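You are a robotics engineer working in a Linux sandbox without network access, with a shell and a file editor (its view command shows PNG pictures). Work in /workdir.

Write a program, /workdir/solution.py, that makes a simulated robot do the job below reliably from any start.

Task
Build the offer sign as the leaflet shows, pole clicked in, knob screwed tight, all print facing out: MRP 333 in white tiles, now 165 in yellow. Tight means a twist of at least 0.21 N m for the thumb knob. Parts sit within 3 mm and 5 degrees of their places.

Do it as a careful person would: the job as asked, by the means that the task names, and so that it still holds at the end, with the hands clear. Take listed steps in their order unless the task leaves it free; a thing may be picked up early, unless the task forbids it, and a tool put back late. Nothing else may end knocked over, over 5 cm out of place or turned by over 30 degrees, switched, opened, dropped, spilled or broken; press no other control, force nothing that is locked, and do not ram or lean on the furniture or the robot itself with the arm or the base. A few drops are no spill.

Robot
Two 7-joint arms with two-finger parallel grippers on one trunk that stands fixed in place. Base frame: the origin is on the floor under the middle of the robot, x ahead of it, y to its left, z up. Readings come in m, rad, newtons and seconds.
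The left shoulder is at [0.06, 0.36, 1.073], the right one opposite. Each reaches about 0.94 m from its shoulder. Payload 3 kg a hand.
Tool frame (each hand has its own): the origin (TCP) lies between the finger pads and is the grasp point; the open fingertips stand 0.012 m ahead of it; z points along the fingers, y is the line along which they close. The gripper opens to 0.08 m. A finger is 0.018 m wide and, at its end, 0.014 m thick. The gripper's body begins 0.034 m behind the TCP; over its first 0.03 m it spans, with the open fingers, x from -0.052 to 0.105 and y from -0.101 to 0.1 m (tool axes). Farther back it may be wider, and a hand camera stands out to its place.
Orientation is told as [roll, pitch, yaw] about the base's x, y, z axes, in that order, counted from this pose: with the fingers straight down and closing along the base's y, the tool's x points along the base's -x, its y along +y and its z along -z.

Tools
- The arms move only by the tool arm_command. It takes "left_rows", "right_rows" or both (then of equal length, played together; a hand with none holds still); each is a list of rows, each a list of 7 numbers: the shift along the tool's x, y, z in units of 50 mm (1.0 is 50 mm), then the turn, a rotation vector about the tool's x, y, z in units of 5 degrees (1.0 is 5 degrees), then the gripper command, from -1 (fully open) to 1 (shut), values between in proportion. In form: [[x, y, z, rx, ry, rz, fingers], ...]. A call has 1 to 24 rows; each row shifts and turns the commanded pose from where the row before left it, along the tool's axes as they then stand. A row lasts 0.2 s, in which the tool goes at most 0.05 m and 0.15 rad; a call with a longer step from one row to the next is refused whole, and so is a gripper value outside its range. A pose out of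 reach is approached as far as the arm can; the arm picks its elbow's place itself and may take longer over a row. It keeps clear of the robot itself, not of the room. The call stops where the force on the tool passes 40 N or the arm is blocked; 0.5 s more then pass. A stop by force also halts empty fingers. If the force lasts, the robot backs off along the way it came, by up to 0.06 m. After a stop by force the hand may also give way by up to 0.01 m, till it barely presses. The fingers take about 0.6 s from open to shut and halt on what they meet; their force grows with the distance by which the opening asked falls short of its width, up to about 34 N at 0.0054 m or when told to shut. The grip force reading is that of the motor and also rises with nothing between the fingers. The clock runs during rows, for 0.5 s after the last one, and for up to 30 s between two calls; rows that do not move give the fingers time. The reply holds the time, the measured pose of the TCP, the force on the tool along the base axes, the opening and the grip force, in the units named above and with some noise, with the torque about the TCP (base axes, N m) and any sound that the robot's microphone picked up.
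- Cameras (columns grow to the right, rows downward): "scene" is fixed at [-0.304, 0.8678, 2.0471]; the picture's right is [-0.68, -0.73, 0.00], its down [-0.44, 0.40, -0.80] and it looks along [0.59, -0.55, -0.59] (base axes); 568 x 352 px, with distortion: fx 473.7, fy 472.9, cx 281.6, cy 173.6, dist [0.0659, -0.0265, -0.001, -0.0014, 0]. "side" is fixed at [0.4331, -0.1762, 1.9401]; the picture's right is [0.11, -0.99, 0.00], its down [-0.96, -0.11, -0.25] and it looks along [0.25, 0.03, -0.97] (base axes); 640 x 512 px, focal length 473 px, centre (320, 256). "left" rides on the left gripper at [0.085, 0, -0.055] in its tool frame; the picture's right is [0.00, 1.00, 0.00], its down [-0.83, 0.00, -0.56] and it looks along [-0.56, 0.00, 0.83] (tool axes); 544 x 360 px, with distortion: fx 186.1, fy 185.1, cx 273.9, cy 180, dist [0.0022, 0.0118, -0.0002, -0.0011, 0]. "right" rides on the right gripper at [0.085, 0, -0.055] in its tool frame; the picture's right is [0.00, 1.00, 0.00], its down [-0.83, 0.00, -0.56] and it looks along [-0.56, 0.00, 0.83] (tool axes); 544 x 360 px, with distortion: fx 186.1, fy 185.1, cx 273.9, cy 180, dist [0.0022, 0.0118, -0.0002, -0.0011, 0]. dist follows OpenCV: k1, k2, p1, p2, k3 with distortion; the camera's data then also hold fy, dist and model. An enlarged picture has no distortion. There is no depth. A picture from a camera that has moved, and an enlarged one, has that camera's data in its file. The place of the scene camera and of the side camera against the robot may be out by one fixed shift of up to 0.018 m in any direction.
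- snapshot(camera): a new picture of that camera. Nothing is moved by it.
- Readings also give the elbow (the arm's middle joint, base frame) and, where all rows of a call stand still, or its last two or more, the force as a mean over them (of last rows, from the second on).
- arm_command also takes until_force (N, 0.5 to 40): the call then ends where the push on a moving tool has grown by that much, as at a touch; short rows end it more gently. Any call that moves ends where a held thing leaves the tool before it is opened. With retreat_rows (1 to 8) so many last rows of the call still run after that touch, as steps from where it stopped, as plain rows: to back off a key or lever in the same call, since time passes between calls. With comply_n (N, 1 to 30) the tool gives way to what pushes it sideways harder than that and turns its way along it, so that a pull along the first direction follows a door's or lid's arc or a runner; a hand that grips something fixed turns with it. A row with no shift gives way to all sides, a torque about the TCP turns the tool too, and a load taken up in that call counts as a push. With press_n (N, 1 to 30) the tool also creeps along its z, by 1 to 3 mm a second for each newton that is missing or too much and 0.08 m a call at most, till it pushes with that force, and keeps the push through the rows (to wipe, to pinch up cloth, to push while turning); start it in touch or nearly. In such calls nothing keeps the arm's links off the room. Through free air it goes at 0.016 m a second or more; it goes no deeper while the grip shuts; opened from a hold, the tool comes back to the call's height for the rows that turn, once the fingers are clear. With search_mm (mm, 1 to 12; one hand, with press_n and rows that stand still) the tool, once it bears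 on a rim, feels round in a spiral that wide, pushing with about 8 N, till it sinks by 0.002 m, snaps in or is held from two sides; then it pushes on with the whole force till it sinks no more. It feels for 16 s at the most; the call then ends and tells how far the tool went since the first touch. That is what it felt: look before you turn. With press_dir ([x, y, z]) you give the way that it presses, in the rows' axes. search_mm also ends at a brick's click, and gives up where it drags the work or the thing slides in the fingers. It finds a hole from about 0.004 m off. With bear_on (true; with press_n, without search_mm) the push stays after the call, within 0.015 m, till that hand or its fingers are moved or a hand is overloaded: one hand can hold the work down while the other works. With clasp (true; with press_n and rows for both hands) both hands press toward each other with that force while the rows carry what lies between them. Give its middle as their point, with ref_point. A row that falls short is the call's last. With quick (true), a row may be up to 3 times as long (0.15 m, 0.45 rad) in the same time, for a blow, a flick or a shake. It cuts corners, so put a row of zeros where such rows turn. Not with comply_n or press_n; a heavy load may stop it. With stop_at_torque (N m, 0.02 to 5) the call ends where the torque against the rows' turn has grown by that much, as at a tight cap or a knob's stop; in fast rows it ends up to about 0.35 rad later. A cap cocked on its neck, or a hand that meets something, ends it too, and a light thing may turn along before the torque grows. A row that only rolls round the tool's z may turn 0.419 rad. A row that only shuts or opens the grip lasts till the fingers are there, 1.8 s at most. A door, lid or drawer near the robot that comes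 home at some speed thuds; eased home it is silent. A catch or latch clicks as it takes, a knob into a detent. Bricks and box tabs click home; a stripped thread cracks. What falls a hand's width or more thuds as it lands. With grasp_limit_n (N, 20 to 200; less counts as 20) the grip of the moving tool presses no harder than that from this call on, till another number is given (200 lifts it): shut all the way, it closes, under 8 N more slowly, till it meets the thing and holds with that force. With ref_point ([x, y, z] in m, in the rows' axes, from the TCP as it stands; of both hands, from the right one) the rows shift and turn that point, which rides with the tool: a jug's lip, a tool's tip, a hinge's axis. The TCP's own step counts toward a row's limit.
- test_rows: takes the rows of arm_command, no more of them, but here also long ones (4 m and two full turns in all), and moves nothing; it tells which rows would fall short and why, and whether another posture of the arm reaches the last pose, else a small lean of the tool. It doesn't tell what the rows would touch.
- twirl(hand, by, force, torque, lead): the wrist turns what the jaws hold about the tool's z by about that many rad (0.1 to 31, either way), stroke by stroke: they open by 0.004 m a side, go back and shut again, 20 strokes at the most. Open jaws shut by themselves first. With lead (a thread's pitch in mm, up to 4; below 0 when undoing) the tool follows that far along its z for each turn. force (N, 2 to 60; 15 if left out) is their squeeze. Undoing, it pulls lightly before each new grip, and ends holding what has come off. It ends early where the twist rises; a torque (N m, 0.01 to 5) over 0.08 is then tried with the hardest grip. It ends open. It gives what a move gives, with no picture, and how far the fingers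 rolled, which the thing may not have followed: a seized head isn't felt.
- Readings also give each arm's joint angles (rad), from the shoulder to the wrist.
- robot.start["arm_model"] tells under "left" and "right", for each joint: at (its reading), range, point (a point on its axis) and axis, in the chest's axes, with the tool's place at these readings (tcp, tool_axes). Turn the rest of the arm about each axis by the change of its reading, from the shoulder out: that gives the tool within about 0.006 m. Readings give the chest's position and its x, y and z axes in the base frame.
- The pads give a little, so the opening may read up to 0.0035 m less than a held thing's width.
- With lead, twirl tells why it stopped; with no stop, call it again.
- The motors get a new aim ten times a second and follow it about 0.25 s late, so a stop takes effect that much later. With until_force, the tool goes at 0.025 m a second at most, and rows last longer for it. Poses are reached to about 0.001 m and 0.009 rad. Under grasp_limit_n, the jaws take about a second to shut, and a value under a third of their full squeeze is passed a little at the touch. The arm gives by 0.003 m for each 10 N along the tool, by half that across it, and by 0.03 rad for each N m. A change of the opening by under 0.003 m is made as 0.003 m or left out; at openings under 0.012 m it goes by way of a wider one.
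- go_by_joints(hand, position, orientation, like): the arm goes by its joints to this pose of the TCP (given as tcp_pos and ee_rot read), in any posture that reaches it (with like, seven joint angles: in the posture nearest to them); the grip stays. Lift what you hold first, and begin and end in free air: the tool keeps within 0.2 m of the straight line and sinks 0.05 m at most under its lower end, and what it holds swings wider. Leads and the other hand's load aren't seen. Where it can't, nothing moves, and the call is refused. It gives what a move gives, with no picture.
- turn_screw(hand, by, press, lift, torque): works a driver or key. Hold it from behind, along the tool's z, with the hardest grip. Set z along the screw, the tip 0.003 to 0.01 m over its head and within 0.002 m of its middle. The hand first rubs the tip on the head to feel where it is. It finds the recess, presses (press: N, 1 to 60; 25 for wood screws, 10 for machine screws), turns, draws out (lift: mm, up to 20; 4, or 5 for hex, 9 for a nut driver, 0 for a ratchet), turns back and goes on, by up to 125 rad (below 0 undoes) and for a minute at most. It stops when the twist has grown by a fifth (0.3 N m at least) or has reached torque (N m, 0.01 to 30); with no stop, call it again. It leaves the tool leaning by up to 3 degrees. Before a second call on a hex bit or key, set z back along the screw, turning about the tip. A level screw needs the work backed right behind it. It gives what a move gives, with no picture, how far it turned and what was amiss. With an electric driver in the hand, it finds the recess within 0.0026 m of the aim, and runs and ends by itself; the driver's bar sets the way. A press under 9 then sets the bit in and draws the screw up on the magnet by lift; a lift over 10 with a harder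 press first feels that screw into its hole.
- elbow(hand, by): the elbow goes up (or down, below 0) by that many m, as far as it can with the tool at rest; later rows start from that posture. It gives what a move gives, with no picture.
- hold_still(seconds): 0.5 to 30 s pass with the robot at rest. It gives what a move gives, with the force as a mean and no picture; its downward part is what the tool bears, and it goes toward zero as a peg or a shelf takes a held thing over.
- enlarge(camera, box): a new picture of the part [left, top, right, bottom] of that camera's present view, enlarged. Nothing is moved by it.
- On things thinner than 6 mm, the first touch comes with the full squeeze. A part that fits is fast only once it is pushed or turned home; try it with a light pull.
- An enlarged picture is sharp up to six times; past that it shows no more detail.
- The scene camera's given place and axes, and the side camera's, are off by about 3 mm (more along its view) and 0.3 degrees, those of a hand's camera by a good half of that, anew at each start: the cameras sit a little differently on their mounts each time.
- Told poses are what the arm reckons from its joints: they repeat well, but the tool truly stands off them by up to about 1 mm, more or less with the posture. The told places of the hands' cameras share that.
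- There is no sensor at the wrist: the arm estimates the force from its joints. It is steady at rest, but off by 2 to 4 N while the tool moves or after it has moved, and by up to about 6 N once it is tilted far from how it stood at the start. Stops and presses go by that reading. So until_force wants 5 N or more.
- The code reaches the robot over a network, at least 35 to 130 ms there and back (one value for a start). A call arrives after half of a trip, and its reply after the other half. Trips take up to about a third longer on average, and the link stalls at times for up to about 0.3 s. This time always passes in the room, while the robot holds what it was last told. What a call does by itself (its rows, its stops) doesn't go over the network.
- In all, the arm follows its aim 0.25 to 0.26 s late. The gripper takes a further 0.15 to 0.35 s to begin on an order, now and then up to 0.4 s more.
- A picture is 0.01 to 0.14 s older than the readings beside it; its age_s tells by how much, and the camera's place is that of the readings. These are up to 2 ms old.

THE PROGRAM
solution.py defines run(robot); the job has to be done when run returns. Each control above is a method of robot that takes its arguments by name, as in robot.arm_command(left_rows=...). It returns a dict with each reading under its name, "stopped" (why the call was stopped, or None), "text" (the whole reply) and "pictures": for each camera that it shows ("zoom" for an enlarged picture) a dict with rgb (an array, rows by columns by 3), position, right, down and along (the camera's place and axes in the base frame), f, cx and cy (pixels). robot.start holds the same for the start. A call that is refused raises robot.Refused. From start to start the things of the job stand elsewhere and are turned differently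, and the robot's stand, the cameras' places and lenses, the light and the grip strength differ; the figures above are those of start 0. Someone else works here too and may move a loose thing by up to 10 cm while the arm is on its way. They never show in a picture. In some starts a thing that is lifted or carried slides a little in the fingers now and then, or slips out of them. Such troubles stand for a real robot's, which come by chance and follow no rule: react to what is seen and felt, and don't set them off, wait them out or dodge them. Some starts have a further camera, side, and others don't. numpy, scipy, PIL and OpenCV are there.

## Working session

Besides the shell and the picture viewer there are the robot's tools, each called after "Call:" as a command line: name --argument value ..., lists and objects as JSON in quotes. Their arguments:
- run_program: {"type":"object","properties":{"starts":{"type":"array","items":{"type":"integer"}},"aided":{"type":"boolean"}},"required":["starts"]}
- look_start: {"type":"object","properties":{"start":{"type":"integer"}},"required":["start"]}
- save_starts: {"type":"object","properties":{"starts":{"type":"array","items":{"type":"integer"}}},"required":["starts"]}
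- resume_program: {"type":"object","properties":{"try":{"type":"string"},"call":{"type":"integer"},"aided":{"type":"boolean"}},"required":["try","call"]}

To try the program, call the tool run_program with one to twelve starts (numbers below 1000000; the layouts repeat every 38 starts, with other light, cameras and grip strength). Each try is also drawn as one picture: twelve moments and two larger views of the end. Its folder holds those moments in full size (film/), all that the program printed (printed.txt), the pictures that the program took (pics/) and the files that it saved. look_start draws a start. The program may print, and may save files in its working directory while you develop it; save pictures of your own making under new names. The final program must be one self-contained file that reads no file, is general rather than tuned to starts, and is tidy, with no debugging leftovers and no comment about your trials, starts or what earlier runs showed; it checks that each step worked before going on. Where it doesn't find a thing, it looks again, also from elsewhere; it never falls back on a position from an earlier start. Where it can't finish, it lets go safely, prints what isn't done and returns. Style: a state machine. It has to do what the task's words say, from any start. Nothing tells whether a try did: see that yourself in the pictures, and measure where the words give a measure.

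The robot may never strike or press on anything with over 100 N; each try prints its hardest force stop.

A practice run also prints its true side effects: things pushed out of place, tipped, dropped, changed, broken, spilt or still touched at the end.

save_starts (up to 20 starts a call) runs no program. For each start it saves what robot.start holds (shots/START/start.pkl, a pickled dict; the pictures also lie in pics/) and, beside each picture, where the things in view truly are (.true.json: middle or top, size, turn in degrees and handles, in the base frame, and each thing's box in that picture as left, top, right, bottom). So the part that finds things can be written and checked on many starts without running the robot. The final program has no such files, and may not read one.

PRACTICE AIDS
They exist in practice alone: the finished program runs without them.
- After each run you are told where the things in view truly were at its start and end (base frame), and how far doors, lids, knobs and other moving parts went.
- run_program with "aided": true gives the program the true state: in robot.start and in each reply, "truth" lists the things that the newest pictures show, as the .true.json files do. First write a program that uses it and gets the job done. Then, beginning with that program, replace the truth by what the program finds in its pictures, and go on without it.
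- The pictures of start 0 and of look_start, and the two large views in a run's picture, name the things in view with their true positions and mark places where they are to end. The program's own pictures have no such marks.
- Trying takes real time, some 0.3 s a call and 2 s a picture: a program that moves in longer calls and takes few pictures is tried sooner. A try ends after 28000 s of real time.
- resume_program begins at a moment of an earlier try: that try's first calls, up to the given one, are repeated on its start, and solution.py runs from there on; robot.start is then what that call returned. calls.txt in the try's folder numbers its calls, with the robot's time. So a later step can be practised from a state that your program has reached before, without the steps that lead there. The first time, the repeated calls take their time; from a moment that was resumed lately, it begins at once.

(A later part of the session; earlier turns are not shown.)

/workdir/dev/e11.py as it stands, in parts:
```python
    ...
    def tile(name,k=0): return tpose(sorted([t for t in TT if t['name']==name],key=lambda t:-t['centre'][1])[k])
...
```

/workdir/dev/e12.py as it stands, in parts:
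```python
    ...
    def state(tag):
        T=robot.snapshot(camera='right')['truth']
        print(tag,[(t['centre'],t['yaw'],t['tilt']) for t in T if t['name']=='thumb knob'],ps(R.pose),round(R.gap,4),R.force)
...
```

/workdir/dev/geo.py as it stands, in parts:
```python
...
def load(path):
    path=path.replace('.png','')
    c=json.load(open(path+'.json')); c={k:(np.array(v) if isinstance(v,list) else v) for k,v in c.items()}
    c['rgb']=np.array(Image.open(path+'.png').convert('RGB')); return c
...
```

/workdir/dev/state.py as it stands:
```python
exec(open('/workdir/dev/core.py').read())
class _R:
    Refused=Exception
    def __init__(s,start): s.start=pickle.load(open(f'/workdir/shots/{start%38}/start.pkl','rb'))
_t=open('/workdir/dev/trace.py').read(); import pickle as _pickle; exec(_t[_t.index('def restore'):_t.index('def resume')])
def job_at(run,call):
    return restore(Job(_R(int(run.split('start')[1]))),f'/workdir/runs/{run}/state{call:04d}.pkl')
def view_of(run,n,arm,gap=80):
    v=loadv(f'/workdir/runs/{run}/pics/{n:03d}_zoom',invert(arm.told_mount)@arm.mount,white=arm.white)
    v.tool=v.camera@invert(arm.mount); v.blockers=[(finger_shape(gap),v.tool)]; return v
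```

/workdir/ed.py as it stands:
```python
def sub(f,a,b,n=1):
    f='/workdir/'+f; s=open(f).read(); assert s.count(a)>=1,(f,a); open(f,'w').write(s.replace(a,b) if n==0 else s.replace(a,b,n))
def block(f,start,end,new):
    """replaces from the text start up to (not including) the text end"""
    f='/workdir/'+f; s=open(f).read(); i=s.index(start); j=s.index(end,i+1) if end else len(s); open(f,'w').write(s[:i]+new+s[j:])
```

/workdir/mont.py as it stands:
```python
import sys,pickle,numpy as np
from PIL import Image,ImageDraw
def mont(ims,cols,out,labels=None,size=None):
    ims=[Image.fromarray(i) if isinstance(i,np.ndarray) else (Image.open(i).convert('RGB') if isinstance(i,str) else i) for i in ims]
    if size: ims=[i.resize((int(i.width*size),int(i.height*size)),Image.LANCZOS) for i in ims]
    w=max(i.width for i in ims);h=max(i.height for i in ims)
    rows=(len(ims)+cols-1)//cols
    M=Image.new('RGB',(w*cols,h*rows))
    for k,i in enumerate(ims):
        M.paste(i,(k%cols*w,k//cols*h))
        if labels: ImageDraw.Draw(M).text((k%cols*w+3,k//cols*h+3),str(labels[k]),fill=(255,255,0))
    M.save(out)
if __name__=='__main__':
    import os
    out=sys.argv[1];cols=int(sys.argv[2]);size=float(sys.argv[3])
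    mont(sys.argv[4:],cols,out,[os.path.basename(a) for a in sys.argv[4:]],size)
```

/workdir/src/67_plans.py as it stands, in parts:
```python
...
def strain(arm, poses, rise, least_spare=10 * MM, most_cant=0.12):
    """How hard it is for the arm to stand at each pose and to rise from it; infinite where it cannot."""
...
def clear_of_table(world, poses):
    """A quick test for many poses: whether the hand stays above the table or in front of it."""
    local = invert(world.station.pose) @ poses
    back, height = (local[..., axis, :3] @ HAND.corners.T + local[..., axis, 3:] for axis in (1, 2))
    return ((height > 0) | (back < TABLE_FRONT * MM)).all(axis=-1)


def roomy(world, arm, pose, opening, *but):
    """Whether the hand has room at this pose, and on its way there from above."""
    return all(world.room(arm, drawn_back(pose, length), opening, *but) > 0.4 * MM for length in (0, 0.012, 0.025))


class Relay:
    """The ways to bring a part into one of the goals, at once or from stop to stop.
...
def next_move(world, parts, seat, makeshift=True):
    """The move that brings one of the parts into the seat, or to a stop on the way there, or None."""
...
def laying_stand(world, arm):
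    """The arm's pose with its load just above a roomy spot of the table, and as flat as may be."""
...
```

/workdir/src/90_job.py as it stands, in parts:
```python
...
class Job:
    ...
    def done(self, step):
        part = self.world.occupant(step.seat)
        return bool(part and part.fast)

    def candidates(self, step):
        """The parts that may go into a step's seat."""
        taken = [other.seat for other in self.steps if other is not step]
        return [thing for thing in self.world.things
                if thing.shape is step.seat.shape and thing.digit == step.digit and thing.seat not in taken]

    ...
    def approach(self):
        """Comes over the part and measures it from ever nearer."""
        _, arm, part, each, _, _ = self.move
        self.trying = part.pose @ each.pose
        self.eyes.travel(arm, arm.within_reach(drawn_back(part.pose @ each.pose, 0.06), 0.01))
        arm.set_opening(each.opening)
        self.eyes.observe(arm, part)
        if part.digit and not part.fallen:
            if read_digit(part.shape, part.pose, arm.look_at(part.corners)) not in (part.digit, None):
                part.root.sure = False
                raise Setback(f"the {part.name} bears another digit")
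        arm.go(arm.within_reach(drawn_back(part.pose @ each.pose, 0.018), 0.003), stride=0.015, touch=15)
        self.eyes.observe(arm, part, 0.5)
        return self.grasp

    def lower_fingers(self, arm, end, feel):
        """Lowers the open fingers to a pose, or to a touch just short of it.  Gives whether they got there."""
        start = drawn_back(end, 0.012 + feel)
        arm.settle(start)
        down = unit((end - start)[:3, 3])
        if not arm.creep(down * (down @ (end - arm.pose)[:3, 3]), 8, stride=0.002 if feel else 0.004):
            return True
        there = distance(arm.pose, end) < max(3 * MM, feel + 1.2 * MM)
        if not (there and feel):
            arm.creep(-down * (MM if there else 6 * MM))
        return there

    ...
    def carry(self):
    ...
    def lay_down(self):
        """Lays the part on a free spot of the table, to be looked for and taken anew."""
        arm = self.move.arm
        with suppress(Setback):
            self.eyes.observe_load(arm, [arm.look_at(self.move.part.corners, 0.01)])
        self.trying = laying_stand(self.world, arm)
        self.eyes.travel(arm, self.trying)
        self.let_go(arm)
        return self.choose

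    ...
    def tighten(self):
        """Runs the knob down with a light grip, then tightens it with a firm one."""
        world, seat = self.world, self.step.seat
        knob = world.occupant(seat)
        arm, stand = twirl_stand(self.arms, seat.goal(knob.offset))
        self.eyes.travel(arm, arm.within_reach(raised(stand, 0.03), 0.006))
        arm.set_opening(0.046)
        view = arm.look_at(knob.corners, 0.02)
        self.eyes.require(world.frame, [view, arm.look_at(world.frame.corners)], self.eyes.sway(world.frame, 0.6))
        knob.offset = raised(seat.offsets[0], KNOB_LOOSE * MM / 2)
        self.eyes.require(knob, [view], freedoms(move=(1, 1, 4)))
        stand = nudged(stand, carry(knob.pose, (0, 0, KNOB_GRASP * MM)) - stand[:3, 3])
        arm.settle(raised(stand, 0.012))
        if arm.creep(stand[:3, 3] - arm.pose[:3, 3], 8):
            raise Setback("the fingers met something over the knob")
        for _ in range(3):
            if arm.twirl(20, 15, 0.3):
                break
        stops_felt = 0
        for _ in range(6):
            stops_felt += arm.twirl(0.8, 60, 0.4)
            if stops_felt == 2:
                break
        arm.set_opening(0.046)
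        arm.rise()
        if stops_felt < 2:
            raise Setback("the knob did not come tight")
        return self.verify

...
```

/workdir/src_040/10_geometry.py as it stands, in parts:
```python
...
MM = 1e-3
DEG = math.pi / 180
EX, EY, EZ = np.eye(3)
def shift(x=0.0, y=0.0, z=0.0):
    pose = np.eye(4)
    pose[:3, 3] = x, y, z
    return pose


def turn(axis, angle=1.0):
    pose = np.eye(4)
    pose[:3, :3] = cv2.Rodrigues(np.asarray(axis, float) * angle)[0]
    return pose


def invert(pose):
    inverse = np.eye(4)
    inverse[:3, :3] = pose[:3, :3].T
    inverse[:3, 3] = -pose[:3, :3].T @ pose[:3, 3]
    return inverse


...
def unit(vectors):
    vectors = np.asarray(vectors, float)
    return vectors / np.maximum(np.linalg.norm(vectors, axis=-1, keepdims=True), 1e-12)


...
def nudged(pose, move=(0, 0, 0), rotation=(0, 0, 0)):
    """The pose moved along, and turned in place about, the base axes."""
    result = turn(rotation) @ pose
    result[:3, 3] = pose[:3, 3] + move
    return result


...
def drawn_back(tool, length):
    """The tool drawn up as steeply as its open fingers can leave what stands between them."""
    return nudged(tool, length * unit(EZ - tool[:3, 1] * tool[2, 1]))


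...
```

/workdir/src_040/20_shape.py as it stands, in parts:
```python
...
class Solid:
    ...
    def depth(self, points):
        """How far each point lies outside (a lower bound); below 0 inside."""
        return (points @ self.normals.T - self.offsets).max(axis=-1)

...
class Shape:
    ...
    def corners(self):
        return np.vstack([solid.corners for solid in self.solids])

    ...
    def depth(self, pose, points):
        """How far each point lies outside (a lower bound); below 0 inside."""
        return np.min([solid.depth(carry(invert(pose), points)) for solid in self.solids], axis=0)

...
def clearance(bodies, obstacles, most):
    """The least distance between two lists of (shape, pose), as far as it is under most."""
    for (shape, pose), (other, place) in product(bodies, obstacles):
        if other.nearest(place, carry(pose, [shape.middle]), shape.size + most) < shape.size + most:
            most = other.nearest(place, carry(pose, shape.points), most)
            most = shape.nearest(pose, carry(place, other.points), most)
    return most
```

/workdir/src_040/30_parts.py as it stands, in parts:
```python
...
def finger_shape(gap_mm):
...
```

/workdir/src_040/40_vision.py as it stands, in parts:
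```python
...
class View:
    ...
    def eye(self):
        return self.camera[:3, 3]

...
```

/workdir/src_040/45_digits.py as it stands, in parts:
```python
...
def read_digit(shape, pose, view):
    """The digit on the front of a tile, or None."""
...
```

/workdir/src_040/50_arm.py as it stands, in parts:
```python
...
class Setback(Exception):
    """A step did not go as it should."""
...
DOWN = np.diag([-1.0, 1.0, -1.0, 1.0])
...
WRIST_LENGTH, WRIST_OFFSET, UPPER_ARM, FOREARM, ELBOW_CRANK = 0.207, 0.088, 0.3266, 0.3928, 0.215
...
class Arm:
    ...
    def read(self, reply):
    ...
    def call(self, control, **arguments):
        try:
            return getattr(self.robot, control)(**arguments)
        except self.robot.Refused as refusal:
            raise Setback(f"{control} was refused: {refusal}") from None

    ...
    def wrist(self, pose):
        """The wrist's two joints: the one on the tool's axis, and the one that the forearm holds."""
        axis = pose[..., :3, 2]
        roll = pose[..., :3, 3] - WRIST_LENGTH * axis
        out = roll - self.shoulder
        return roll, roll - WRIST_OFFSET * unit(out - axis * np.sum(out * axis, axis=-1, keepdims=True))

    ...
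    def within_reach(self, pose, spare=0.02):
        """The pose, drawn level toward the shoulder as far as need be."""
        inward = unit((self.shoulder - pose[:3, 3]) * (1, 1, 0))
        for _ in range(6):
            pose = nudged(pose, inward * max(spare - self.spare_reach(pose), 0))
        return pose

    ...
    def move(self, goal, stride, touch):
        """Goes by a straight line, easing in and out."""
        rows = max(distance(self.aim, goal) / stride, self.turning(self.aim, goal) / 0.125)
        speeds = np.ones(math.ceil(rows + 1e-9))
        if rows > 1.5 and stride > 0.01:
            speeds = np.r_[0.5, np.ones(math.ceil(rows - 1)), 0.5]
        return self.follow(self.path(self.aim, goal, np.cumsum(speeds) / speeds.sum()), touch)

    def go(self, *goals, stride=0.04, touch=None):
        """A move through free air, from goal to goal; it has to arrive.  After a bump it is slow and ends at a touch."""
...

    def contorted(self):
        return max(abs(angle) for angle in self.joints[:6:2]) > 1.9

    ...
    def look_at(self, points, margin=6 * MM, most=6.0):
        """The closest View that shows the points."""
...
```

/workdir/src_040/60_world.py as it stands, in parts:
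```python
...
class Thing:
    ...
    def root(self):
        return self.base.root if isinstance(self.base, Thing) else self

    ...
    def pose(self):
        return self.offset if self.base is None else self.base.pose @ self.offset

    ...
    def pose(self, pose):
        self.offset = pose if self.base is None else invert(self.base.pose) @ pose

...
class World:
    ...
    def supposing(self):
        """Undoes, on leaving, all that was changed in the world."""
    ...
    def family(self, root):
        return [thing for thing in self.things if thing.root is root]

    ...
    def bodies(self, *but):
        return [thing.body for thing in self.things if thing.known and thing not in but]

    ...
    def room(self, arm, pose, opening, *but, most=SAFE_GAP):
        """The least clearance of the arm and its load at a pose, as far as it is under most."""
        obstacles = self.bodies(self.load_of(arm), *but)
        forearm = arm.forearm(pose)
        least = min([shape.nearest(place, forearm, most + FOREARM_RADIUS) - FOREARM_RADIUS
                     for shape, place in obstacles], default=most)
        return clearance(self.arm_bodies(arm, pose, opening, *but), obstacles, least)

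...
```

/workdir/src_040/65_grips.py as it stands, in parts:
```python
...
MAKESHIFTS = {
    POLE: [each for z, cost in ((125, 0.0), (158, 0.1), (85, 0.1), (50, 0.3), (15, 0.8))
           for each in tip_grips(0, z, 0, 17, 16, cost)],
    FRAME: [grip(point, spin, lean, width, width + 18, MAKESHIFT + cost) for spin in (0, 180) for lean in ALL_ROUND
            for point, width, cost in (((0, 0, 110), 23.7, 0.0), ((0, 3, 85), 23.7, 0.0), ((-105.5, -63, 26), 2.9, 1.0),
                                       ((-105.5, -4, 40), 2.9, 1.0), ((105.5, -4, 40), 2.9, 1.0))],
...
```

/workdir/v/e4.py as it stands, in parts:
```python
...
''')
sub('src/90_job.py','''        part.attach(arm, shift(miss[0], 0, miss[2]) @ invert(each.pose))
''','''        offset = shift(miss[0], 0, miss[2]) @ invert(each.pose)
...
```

```bash
cd /workdir && f(){ grep -v "^ *o[0-9]* fit\|^ *o[0-9]* find\|look_for\|route rows\| carry $\| recover $\| release $\| grasp $\| insert $" runs/043_start$1/log.txt | cut -c1-215; }; f 196 | grep -B6 -A12 -m1 "fell short"; echo; f 196 | grep "go failed" | tail -9; echo ==190; f 190 | grep -B5 -A1 "SETBACK.*as much as" | cut -c1-190 | head -40
```

```text
      gap 38.8
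      way [[-269, -83, 37], [-267, -57, 92], [31, -18, 119], [93, -50, 164], [143, -59, 89], [281, -74, 101], [360, -121, 138], [361, -47, 160]]
#692 1381s/1794s align 
      o125 side 0.50 bias [ 1.3 -1.9 -1.6] span 343 slant 56 yaw 67
      o126 held yellow tile 2 0.72/0.72/0.67 moved [-0.3  0.  -0.2] 0.5deg  err [ 0.7 -2.3 -0.3] h0 tilt1
      go failed left [ 636.3   22.8 1025.3] miss [-0.1 -3.7  5.2] 2.0deg spare 271 twist -110 swing [-12.4 -58.1   0. ] q [1.94, 1.73, -1.64, 2.1, 2.09, 0.75, -3.64]
   SETBACK the left arm fell short 
      replan False frame cost 0.95
      way [[366, -49, 190], [362, -57, 160], [362, -49, 161]]
      go failed left [ 635.7   23.1 1036.5] miss [-1.8 -3.2  2.3] 1.5deg spare 272 twist -110 swing [-12.4 -58.1   0. ] q [1.94, 1.73, -1.65, 2.12, 2.1, 0.77, -3.65]
   SETBACK the left arm fell short 
      replan False frame cost 1.55
      way [[366, -51, 187], [362, -57, 159], [362, -49, 161]]
      go failed left [ 635.7   23.1 1036.5] miss [-2.8 -3.1  2.9] 1.5deg spare 272 twist -110 swing [-12.4 -58.1   0. ] q [1.94, 1.73, -1.65, 2.12, 2.1, 0.77, -3.65]
   SETBACK the left arm fell short 
      replan False frame cost 2.15
      way [[366, -52, 175], [369, -64, 166], [362, -49, 161]]
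      go failed left [ 635.7   23.1 1036.5] miss [-4.4 -4.2  1.8] 1.6deg spare 272 twist -110 swing [-12.4 -58.1   0. ] q [1.95, 1.72, -1.65, 2.12, 2.09, 0.77, -3.64]
   SETBACK the left arm fell short 

      go failed left [ 636.3   22.8 1025.3] miss [-0.1 -3.7  5.2] 2.0deg spare 271 twist -110 swing [-12.4 -58.1   0. ] q [1.94, 1.73, -1.64, 2.1, 2.09, 0.75, -3.64]
      go failed left [ 635.7   23.1 1036.5] miss [-1.8 -3.2  2.3] 1.5deg spare 272 twist -110 swing [-12.4 -58.1   0. ] q [1.94, 1.73, -1.65, 2.12, 2.1, 0.77, -3.65]
      go failed left [ 635.7   23.1 1036.5] miss [-2.8 -3.1  2.9] 1.5deg spare 272 twist -110 swing [-12.4 -58.1   0. ] q [1.94, 1.73, -1.65, 2.12, 2.1, 0.77, -3.65]
      go failed left [ 635.7   23.1 1036.5] miss [-4.4 -4.2  1.8] 1.6deg spare 272 twist -110 swing [-12.4 -58.1   0. ] q [1.95, 1.72, -1.65, 2.12, 2.09, 0.77, -3.64]
      go failed left [ 635.7   23.1 1036.5] miss [-5.1 -4.6  2.5] 1.5deg spare 272 twist -110 swing [-12.4 -58.1   0. ] q [1.95, 1.72, -1.65, 2.12, 2.1, 0.76, -3.64]
      go failed left [ 635.7   23.1 1036.5] miss [-5.4 -4.8  1.5] 1.5deg spare 272 twist -110 swing [-12.4 -58.1   0. ] q [1.95, 1.72, -1.65, 2.12, 2.1, 0.76, -3.64]
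      go failed left [ 635.7   23.1 1036.5] miss [-4.8 -4.4  2. ] 1.4deg spare 272 twist -110 swing [-12.4 -58.1   0. ] q [1.95, 1.72, -1.65, 2.12, 2.09, 0.77, -3.65]
      go failed left [ 635.7   23.1 1036.5] miss [-4.5 -4.4  2.2] 1.3deg spare 272 twist -110 swing [-12.4 -58.1   0. ] q [1.95, 1.72, -1.65, 2.12, 2.1, 0.76, -3.65]
      go failed left [ 677.2   50.6 1085.8] miss [-36.2 137.6 -20.7] 4.2deg spare 178 twist 62 swing [ -5.8 -27.4   0. ] q [1.67, 1.44, -1.84, 2.13, 1.59, 1.33, -0.65]
==190
      o137 tum38 close 3 0.62 0.41 0.37 0.37 at [706.7 -43.4 889. ] y [ 0.1 -0.  -1. ] z [ 1.  -0.1  0.1]  err [-0.3  0.6 -1. ] h1 tilt90 5s
      look_round True 0.66  err [ 0.8  0.4 -0.1] h1 tilt90
#689 1483s/2021s approach left white tile 3 lean 46 cost 8.61 -> station MAKESHIFT at [  0.  -12.6  11. ] y[-1. -0.  0.] z[0.  0.7 0.7] w29 put lean 46
       left arm_command #693 ['stopped in row 2 (left hand): touch; the commanded pose now '] [-1.2, -1.1, 4.7] 0.039
      go failed left [695.7 -42.3 920.2] miss [ 0.1 -2.2 43.6] 1.4deg spare 162 twist 78 swing [ -4.3 -45.1   0. ] q [1.3, 0.75, -0.79, 1.86, 0.11, 0.04, 0.65]
   SETBACK the left arm was stopped: stopped in row 2 (left hand): the force on the tool changed by as much as was asked; the commanded pose now lies on the row's line, as far along as the t
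#701 1502s/2038s search foot
#707 1517s/2070s approach left white tile 3 lean 37 cost 8.53 -> station MAKESHIFT at [  0.  -12.5  11. ] y[-1. -0.  0.] z[0.  0.8 0.6] w29 put lean 38
       left arm_command #712 ['stopped in row 2 (left hand): touch; the commanded pose now '] [-2.2, -1.2, 0.2] 0.039
      go failed left [695.8 -42.5 920.7] miss [-1.6 -0.7 33.6] 0.3deg spare 150 twist 77 swing [ -3.5 -37.    0. ] q [1.17, 0.69, -0.65, 1.8, 0.1, 0.22, 0.56]
   SETBACK the left arm was stopped: stopped in row 2 (left hand): the force on the tool changed by as much as was asked; the commanded pose now lies on the row's line, as far along as the t
#720 1547s/2092s search foot
#726 1562s/2117s approach right white tile 3 lean 37 cost 8.53 -> station MAKESHIFT at [  0.  -12.5  11. ] y[-1. -0.  0.] z[0.  0.8 0.6] w29 put lean 38
       right arm_command #731 ['stopped in row 3 (right hand): touch; the commanded pose now'] [-2.7, 0.3, 4.5] 0.0387
      go failed right [697.1 -42.7 921.8] miss [-1.5  1.2 29.9] 0.9deg spare 187 twist -83 swing [ -3.4 -37.    0. ] q [0.94, 0.52, -0.52, 1.92, -0.57, 0.26, 1.17]
   SETBACK the right arm was stopped: stopped in row 3 (right hand): the force on the tool changed by as much as was asked; the commanded pose now lies on the row's line, as far along as the
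#739 1611s/2154s search foot
#745 1628s/2181s approach right white tile 3 lean 45 cost 8.62 -> station MAKESHIFT at [  0.  -12.6  11. ] y[-1. -0.  0.] z[0.  0.7 0.7] w29 put lean 46
       right arm_command #750 ['stopped in row 2 (right hand): touch; the commanded pose now'] [-2.4, -0.6, 4.8] 0.039
      go failed right [698.2 -42.  921.8] miss [-1.8 -1.1 42.2] 0.6deg spare 197 twist -85 swing [ -4.6 -45.1   0. ] q [0.83, 0.48, -0.42, 1.9, -1.1, 0.27, 1.61]
   SETBACK the right arm was stopped: stopped in row 2 (right hand): the force on the tool changed by as much as was asked; the commanded pose now lies on the row's line, as far along as the
#757 1656s/2202s search foot
```

```bash
cd /workdir && cat dev/fk.py | head -30; cat > v/elb.py <<'E'
exec(open('/workdir/dev/state.py').read())
import glob
rows=[]
for d in sorted(glob.glob('/workdir/runs/039_*')+glob.glob('/workdir/runs/043_*')):
    r=_R(int(d.split('start')[1])); arms={s:Arm(r,s) for s in('left','right')}
    for f in sorted(glob.glob(d+'/state*.pkl')):
        for a in pickle.load(open(f,'rb'))['arms']:
            arm=arms[a['side']]; m=r.start['arm_model'][a['side']]; T=np.eye(4)
            for k in range(3):
                p=np.array(m['point'][k]); T=T@shift(*p)@turn(m['axis'][k],a['joints'][k]-m['at'][k])@shift(*-p)
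            el=carry(T,m['point'][3])+r.start['chest position']
            bend=arm.wrist(a['pose'])[1]; span=min(np.linalg.norm(bend-arm.shoulder),UPPER_ARM+FOREARM-1e-4); out=unit(bend-arm.shoulder)
            along=(UPPER_ARM**2-FOREARM**2+span**2)/(2*span); mod=arm.shoulder+out*along+unit(EZ-out*out[2])*math.sqrt(max(UPPER_ARM**2-along**2,0))
            rows.append((d[-12:],f[-8:-4],a['side'],mod[2]-el[2],el[2],a['joints']))
low=np.array([r[3] for r in rows]); print(len(low),np.percentile(low,[5,25,50,75,90,95,99,100]))
for r in rows:
    if r[3]>.12: print(r[:3],'%.2f %.2f'%r[3:5],np.round(r[5],1))
E
python3 v/elb.py | awk 'NR<2 || NR%3==0' | head -40
```

```text
exec(open('/workdir/dev/core.py').read())
def fk(model,q,chest):
    P=np.array(model['point'])+chest; A=np.array(model['axis']); T=np.eye(4); pts=[]; axs=[]
    for p,a,at_,qi in zip(P,A,model['at'],q):
        pts.append(carry(T,p)); axs.append(T[:3,:3]@a); T=T@shift(*p)@turn(a,qi-at_)@shift(*-p)
    tool=shift(*(np.array(model['tcp'])+chest)); tool[:3,:3]=np.array(model['tool_axes']).T
    return np.array(pts),np.array(axs),T@tool
if __name__=='__main__':
    np.set_printoptions(precision=3)
    d=pickle.load(open('shots/19/start.pkl','rb')); R=type('R',(),{'start':d})
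    for side,q in(('right',[-0.11,1.17,0.2,0.87,-0.55,0.45,-2.66]),('right',[0.84,0.48,-0.92,1.66,0.74,1.23,-1.78]),('left',[0.37,-0.03,0.06,2.33,-0.5,0.43,0.83]),('right',[0.49,0.27,-0.28,1.77,-0.02,0.78,0.24])):
        arm=Arm(R,side); p,a,T=fk(d['arm_model'][side],q,np.array(d['chest position']))
        print('tcp',T[:3,3],'z',T[:3,2],'\n elbow',p[3],'bend',p[5],'axis6',a[5],'fore',a[4]); print(' model',arm.forearm(T)[:2].ravel())
        roll=carry(T,(0,0,-WRIST_LENGTH)); out=roll-arm.shoulder
        for i in range(4):
            side_=unit(np.cross(out,T[:3,2])); bend=roll-WRIST_OFFSET*np.cross(T[:3,2],side_)
            span=min(np.linalg.norm(bend-arm.shoulder),UPPER_ARM+FOREARM-1e-4); o=unit(bend-arm.shoulder); along=(UPPER_ARM**2-FOREARM**2+span**2)/(2*span)
            elbow=arm.shoulder+o*along+unit(EZ-o*o[2])*math.sqrt(max(UPPER_ARM**2-along**2,0))
            f=unit(bend-elbow); up=unit(EZ-f*f[2]); out=f*math.cos(.2116)-up*math.sin(.2116)
            print('  it',i,'elbow',elbow,'bend',bend,'axis6',side_,'fore',out)
1758 [-0.    0.    0.    0.01  0.03  0.05  0.12  0.25]
('039_start186', '0544', 'left') 0.14 1.25 [-0.7 -1.   1.4  2.3  0.4  0.3  0.7]
('043_start191', '1640', 'right') 0.12 1.22 [-1.3 -1.1  1.7  1.9  0.4  0.8  1.2]
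('043_start193', '1047', 'right') 0.16 1.21 [ 1.  -1.3 -0.8  2.4 -0.8  1.8  0.4]
('043_start196', '0803', 'left') 0.22 1.14 [ 1.6  1.4 -1.8  1.8  1.6  1.3 -0.5]
('043_start197', '1521', 'right') 0.13 1.26 [-0.8 -1.   1.5  2.2  0.8  0.1  0.2]
```

```bash
cd /workdir && cat > v/e5.py <<'E'
from ed import *
sub('src/50_arm.py','''            for _ in range(3):
                stopped = self.move(''','''            for _ in range(3):
                self.lift_elbow()
                stopped = self.move(''')
sub('src/50_arm.py','''    def contorted(self):''','''    def lift_elbow(self):
        """Raises the elbow if it has swung far out to the side."""
        if abs(math.sin(self.joints[1]) * math.sin(self.joints[2])) > 0.6:
            with suppress(Setback):
                self.read(self.call("elbow", hand=self.side, by=0.2))

    def contorted(self):''')
block('src/90_job.py','        if part.digit and not part.fallen:','        arm.go(arm.within_reach(drawn_back(part.pose @ each.pose, 0.018)','''        if part.digit and part.base is self.world.rack:
            self.check_digit(arm, part)
''')
sub('src/90_job.py','''    def lower_fingers(''','''    def check_digit(self, arm, tile):
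        """A tile that shows another digit has been mixed up with the one that was thought to bear it."""
        digit = read_digit(tile.shape, tile.pose, arm.look_at(tile.corners))
        if digit not in (tile.digit, None):
            twin = next((each for each in self.world.family(tile.base) if (each.shape, each.digit) == (tile.shape, digit)), tile)
            twin.digit, tile.digit = tile.digit, digit
            tile.root.sure = False
            raise Setback(f"the {tile.name} bears another digit")

    def lower_fingers(''')
sub('src/90_job.py','''        self.trying = laying_stand(self.world, arm)
''','''        self.trying, arm.wary = laying_stand(self.world, arm), True
''')
E
python3 v/e5.py; for s in 194 197 191; do grep -B3 -m1 "no hand can" runs/043_start$s/log.txt | cut -c1-200; grep -A1 -m1 "no hand can" runs/043_start$s/log.txt | tail -1; done; grep -n "no hand can" runs/043_start194/log.txt | head -2
```

```text
      o171 tum19 far 3 0.60 0.60 0.61 0.61 at [ 680.3 -153.7  886.5] y [ 0. -0. -1.] z [ 1.  -0.1  0. ]  err [-0.7  0.3  0.5] h-0 tilt90 7s
      o172 tum20 close 3 0.80 0.79 0.79 0.79 at [ 681.8 -154.5  885.9] y [ 0.  0. -1.] z [ 1.  -0.1  0. ]  err [ 0.8 -0.5 -0.1] h0 tilt90 10s
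      look_round True 0.80  err [ 0.8 -0.5 -0.1] h0 tilt90
   SETBACK no hand can bring the name plate to its place 
#926 1713s/2383s recover 
      o087 tum07 far 3 0.45 0.43 0.34 0.31 at [670.1 166.  877.2] y [ 0.2  0.1 -1. ] z [ 0.  -1.  -0.1]  err [-0.9  0.  -0.8] h1 tilt90 15s
      o088 tum08 close 3 0.62 0.62 0.61 0.60 at [669.9 166.  878.8] y [ 0.1  0.  -1. ] z [ 0. -1. -0.]  err [-1.1 -0.   0.8] h0 tilt90 7s
      look_round True 0.66  err [-1.   0.   0.5] h0 tilt90
   SETBACK no hand can bring the white tile to its place 
#465 927s/1305s recover 
      o142 find white tile 0.26 [650.1 -147.4 889.9] h-91.9 t90.0  err [-29.2 -24.9  -0.1] h-62 tilt90 8s
      o143 tum36 close 3 0.72 0.72 0.71 0.70 at [ 680.2 -100.2  891. ] y [-0. -0. -1.] z [ 0.9 -0.5 -0. ]  err [0.2 0.8 1. ] h0 tilt90 4s
      look_for white tile True 0.72  err [0.2 0.8 0.9] h0 tilt90
   SETBACK no hand can bring the white tile to its place 
#766 1573s/2198s recover 
482:   SETBACK no hand can bring the name plate to its place 
488:   SETBACK no hand can bring the name plate to its place 
```

```bash
cd /workdir && cat > v/tnp.py <<'E'
exec(open('/workdir/dev/state.py').read())
import sys,time,collections
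def blame(w,arm,pose,opening):
    out=[]
    for t in w.things:
        if t.known:
            r=min(w.room(arm,drawn_back(pose,l),opening,*[u for u in w.things if u is not t]) for l in(0,.012,.025))
            if r<.4*MM: out.append('%s %.1f'%(t.name,r/MM))
    return out
for a in sys.argv[1:]:
    run,call=a.split(':'); job=job_at(run,int(call)); w=job.world
    st=next(s for s in job.steps if not job.done(s)); part=next(p for p in job.candidates(st) if p.fallen)
    S=invert(w.station.pose); print('==',a,part.name,'mid',carry(S,part.middle)/MM,'foot',(S@w.foot.pose)[:3,3]/MM,'holder',(S@w.holder.pose)[:3,3]/MM, 'x',(S@part.pose)[:3,0],'z',(S@part.pose)[:3,2])
    gs=MAKESHIFTS[part.shape]; r=Relay(w,part,[],[st.seat],gs); t=r.tables['take'][0]; res=[]
    for i in sorted(zip(*np.nonzero(np.isfinite(t))),key=lambda i:t[i]):
        tool=r.tools[0,i[1],i[2]]; g=gs[i[1]]; b=blame(w,w.arms[i[0]],drawn_back(tool,g.feel/2),g.opening)
        res.append((min([float(x.split()[-1]) for x in b],default=1),i[0],(g.pose[:3,3]/MM).round(),(S@tool)[:3,2].round(2),round(g.opening/MM),b))
    for x in sorted(res,key=lambda x:-x[0])[:12]: print(*x[1:])
E
python3 v/tnp.py 043_start194:926 043_start197:465 043_start191:766
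```

```text
== 043_start194:926 name plate mid [489.55   1.07   9.9 ] foot [313.39  67.05   0.16] holder [575.76  43.26   0.2 ] x [ 1.   -0.06 -0.  ] z [0.06 1.   0.  ]
1 [-44. -13.  22.] [-0.51  0.03 -0.86] 54 ['parts holder -4.1', 'disc -1.5']
1 [  0. -13.  22.] [-0.51  0.03 -0.86] 54 ['parts holder -4.3', 'disc 0.1']
1 [-54. -13.  22.] [-0.51  0.03 -0.86] 54 ['parts holder -3.3', 'frame -4.8', 'name plate -4.2']
1 [ 54. -13.  22.] [ 0.34 -0.02 -0.94] 54 ['parts holder -6.5', 'frame -3.1', 'disc -6.4']
1 [-44. -13.  22.] [-0.34  0.02 -0.94] 54 ['parts holder -4.5', 'frame -6.6']
1 [ 44. -12.  22.] [-0.  0. -1.] 54 ['parts holder -5.4', 'disc -8.1']
1 [  0. -13.  22.] [-0.61  0.04 -0.79] 54 ['parts holder -4.3', 'disc -8.4']
1 [-44. -13.  22.] [-0.72  0.05 -0.69] 54 ['parts holder -3.0', 'frame -11.3', 'name plate -1.0', 'white tile -4.0', 'yellow tile -3.4']
1 [  0. -13.  22.] [-0.34  0.02 -0.94] 54 ['parts holder -4.3', 'frame -11.5', 'white tile -2.1', 'yellow tile -3.4']
0 [ 54. -13.  22.] [ 0.34 -0.02 -0.94] 54 ['parts holder -6.5', 'frame -11.9', 'white tile -9.9', 'white tile -9.9', 'white tile -9.9', 'yellow tile -8.2', 'yellow tile -8.2']
1 [  0. -12.  22.] [-0.  0. -1.] 54 ['parts holder -5.0', 'disc -12.4']
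1 [ 44. -13.  22.] [ 0.34 -0.02 -0.94] 54 ['parts holder -5.8', 'frame -12.6', 'disc -3.2', 'white tile -1.4']
== 043_start197:465 white tile mid [169.75  40.1    2.55] foot [297.24  93.76  -0.69] holder [561.32  39.51   0.06] x [ 0.02 -0.99 -0.1 ] z [ 1.    0.02 -0.03]
1 [ 14. -13.  22.] [-0.04  0.69 -0.72] 52 ['tile rack -7.1', 'foot -1.6', 'frame -9.2', 'white tile -5.7', 'white tile -10.0', 'yellow tile -1.6']
0 [ 14. -13.  22.] [-0.04  0.69 -0.72] 52 ['tile rack -7.1', 'foot -1.6', 'frame -9.2', 'white tile -5.7', 'white tile -10.0', 'yellow tile -1.6']
0 [  0. -12.   2.] [-0.03  0.1  -0.99] 39 ['tile rack -3.9', 'frame -12.3', 'yellow tile -11.1']
1 [ 14. -13.  22.] [-0.04  0.6  -0.8 ] 52 ['tile rack -6.8', 'foot -1.7', 'frame -12.5', 'white tile -2.7', 'white tile -2.7', 'yellow tile -4.9']
0 [ 14. -13.  22.] [-0.04  0.6  -0.8 ] 52 ['tile rack -6.8', 'foot -1.7', 'frame -12.5', 'white tile -2.7', 'white tile -2.7', 'yellow tile -4.9']
1 [  4. -13.  22.] [-0.04  0.69 -0.72] 52 ['tile rack -4.9', 'foot -2.4', 'frame -15.1', 'white tile -2.4', 'white tile -2.5', 'yellow tile -8.5', 'yellow tile -1.5']
0 [  4. -13.  22.] [-0.04  0.69 -0.72] 52 ['tile rack -4.9', 'foot -2.4', 'frame -15.1', 'white tile -2.4', 'white tile -2.5', 'yellow tile -8.5', 'yellow tile -1.5']
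0 [  0. -13.  42.] [ 0.31  0.11 -0.94] 39 ['station -0.2', 'tile rack -3.0', 'frame -15.3', 'yellow tile -14.5']
0 [  0. -13.  42.] [ 0.31  0.11 -0.94] 39 ['station -0.2', 'frame -15.5', 'yellow tile -11.1']
0 [  0. -13.  22.] [ 0.31  0.11 -0.94] 39 ['tile rack -3.0', 'frame -9.4', 'yellow tile -15.9']
0 [  0. -13.  11.] [ 0.31  0.11 -0.94] 39 ['tile rack -3.0', 'frame -1.4', 'white tile -4.8', 'yellow tile -16.1']
0 [  0. -13.   2.] [ 0.31  0.11 -0.94] 39 ['tile rack -2.4', 'white tile -13.7', 'yellow tile -16.3']
== 043_start191:766 white tile mid [334.65  -0.3   13.9 ] foot [281.61  59.92   0.4 ] holder [541.47  35.89   0.65] x [ 0.87 -0.5   0.  ] z [ 0.5   0.87 -0.  ]
1 [  0. -13.  42.] [-0.31 -0.53 -0.79] 39 ['foot 0.3', 'pole -9.1', 'frame -20.4', 'white tile -13.8', 'yellow tile -11.4', 'yellow tile -17.0']
1 [  0. -13.   2.] [ 0.36  0.62 -0.69] 39 ['frame -20.8', 'white tile -9.6', 'yellow tile -11.4', 'yellow tile -19.6', 'yellow tile -17.0']
0 [  0. -13.   2.] [ 0.36  0.62 -0.69] 39 ['frame -20.8', 'white tile -9.6', 'yellow tile -11.4', 'yellow tile -19.6', 'yellow tile -17.0']
1 [-14. -13.  22.] [-0.45  0.26 -0.86] 52 ['parts holder -8.4', 'frame -21.6', 'name plate -8.1', 'white tile -13.8', 'yellow tile -20.5', 'yellow tile -12.3']
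0 [-14. -13.  22.] [-0.45  0.26 -0.86] 52 ['pole -0.4', 'frame -21.6', 'white tile -15.2', 'white tile -16.8', 'yellow tile -20.5', 'yellow tile -12.3']
0 [-14. -13.  22.] [-0.45  0.26 -0.86] 52 ['parts holder -8.4', 'frame -21.6', 'name plate -8.1', 'white tile -13.8', 'yellow tile -20.5', 'yellow tile -12.3']
1 [  0. -13.  22.] [-0.3   0.17 -0.94] 52 ['frame -21.7', 'name plate -8.1', 'white tile -13.8', 'yellow tile -21.8', 'yellow tile -10.5']
1 [ -4. -13.  22.] [-0.45  0.26 -0.86] 52 ['parts holder -6.2', 'frame -21.8', 'name plate -8.1', 'white tile -10.4', 'yellow tile -21.8', 'yellow tile -10.9']
0 [  0. -13.  22.] [-0.3   0.17 -0.94] 52 ['pole -0.9', 'frame -21.7', 'white tile -15.2', 'white tile -16.8', 'yellow tile -21.8', 'yellow tile -8.4']
0 [  0. -13.  22.] [-0.3   0.17 -0.94] 52 ['frame -21.7', 'name plate -8.1', 'white tile -13.8', 'yellow tile -21.8', 'yellow tile -10.5']
0 [ -4. -13.  22.] [-0.45  0.26 -0.86] 52 ['pole 0.2', 'frame -21.8', 'white tile -15.2', 'white tile -16.8', 'yellow tile -21.8', 'yellow tile -7.9']
0 [  0. -13.   2.] [ 0.17  0.3  -0.94] 39 ['frame -21.8', 'white tile -4.3', 'yellow tile -14.4', 'yellow tile -21.8', 'yellow tile -17.7']
```

```bash
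cd /workdir && python3 mont.py v/m1.png 1 0.8 runs/043_start194/o172*.jpg runs/043_start197/o088*.jpg runs/043_start191/o143*.jpg
```

```text
(no output)
```

View /workdir/v/m1.png

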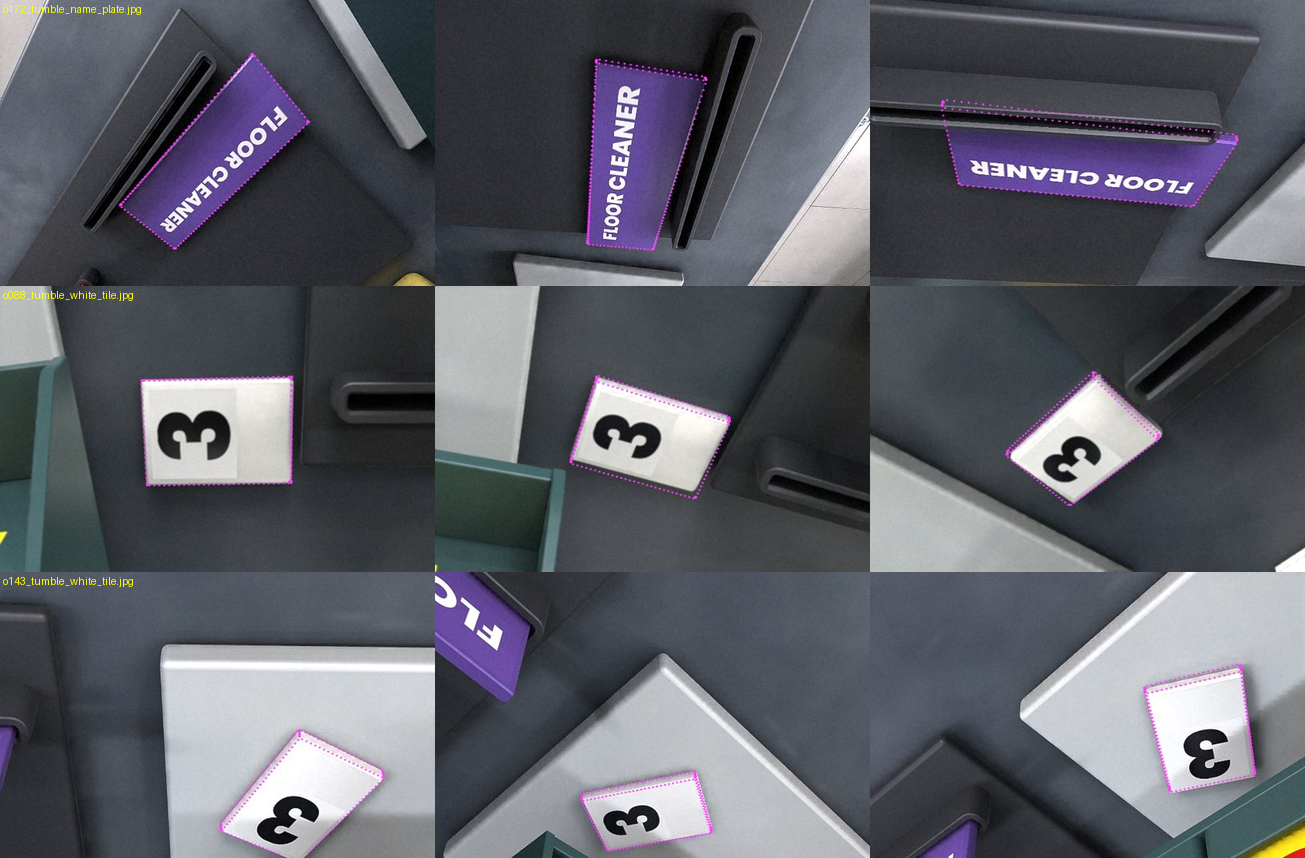

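```bash
cd /workdir && cat > v/tsl.py <<'E'
exec(open('/workdir/dev/state.py').read())
import sys,time
def tip_stands(world,card,count=3000):
    ch=world.chance; shape=card.shape; up=np.sign(card.pose[2,1])
    spots=ch.uniform(shape.corners.min(axis=0),shape.corners.max(axis=0),(count,3))*(1,0,1)
    spots=spots[np.all([shape.depth(np.eye(4),spots+3*MM*way)<0 for way in(EX,EZ,-EX,-EZ)],axis=0)]+up*2*MM*EY
    n=len(spots); tools=np.tile(DOWN,(n,1,1))
    tools[:,:3,:3]=Rotation.from_euler("ZXY",ch.uniform(-1,1,(n,3))*(180,25,58),degrees=True).as_matrix()@DOWN[:3,:3]
    tips=finger_shape(0).corners@np.swapaxes(tools[:,:3,:3],1,2)
    tools[:,:3,3]=carry(card.pose,spots)-tips[np.arange(n),tips[...,2].argmin(axis=1)]
    return tools
for a in sys.argv[1:]:
    run,call=a.split(':'); job=job_at(run,int(call)); w=job.world
    st=next(s for s in job.steps if not job.done(s)); part=next(p for p in job.candidates(st) if p.fallen); S=invert(w.station.pose)
    t0=time.time(); tools=tip_stands(w,part); costs=np.array([strain(arm,tools,.02,4*MM,.5) for arm in w.arms])+np.where(clear_of_table(w,tools),0,np.inf)
    ok=[(s,i) for s,i in zip(*np.unravel_index(np.argsort(costs,axis=None)[:2500],costs.shape)) if costs[s,i]<np.inf and roomy(w,w.arms[s],tools[i],0.0,part)]
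    print(a,len(ok),'%.0fs'%(time.time()-t0))
    for s,i in ok[:4]: print('  ',s,(S@tools[i])[:3,3]/MM,(S@tools[i])[:3,2],(S@tools[i])[:3,1])
    if not ok: continue
    t0=time.time()
    for ang in range(0,360,30):
        d=w.station.pose[:3,:3]@[math.cos(ang*DEG),math.sin(ang*DEG),0]; out=[]
        for L in np.arange(.01,.15,.01):
            if clearance([(part.shape,nudged(part.pose,d*L+3*MM*EZ))],w.bodies(part),MM)<=0: break
            ok=[*ok]; 
            with w.supposing():
                part.pose=nudged(part.pose,d*L)
                if next_move(w,[part],st.seat): out.append(round(L/MM)); break
        n=out and sum(all(w.room(w.arms[s],nudged(tools[i],d*l),0.0,part)>0 for l in np.arange(.01,out[0]*MM+.011,.01)) for s,i in ok[:60])
        print('  dir',ang,'free to',round(L/MM),out,n)
    print('%.0fs'%(time.time()-t0))
E
python3 v/tsl.py 043_start194:926 043_start197:465 043_start191:766
```

```text
043_start194:926 158 9s
   1 [506.48  -6.51  24.59] [ 0.04 -0.11 -0.99] [-0.9  -0.43  0.01]
   1 [495.95   8.59  24.59] [ 0.01  0.05 -1.  ] [ 0.56 -0.83 -0.03]
   1 [499.94  17.2   24.72] [-0.14 -0.04 -0.99] [ 0.38 -0.92 -0.01]
   1 [530.91  11.08  24.81] [ 0.07  0.04 -1.  ] [-0.   -1.   -0.04]
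  dir 0 free to 60 [] []
  dir 30 free to 30 [30] 13
  dir 60 free to 20 [20] 23
  dir 90 free to 20 [20] 30
  dir 120 free to 20 [20] 26
  dir 150 free to 30 [30] 8
  dir 180 free to 40 [] []
  dir 210 free to 10 [] []
  dir 240 free to 10 [] []
  dir 270 free to 10 [] []
  dir 300 free to 10 [] []
  dir 330 free to 10 [] []
15s
043_start197:465 0 5s
043_start191:766 0 10s
```

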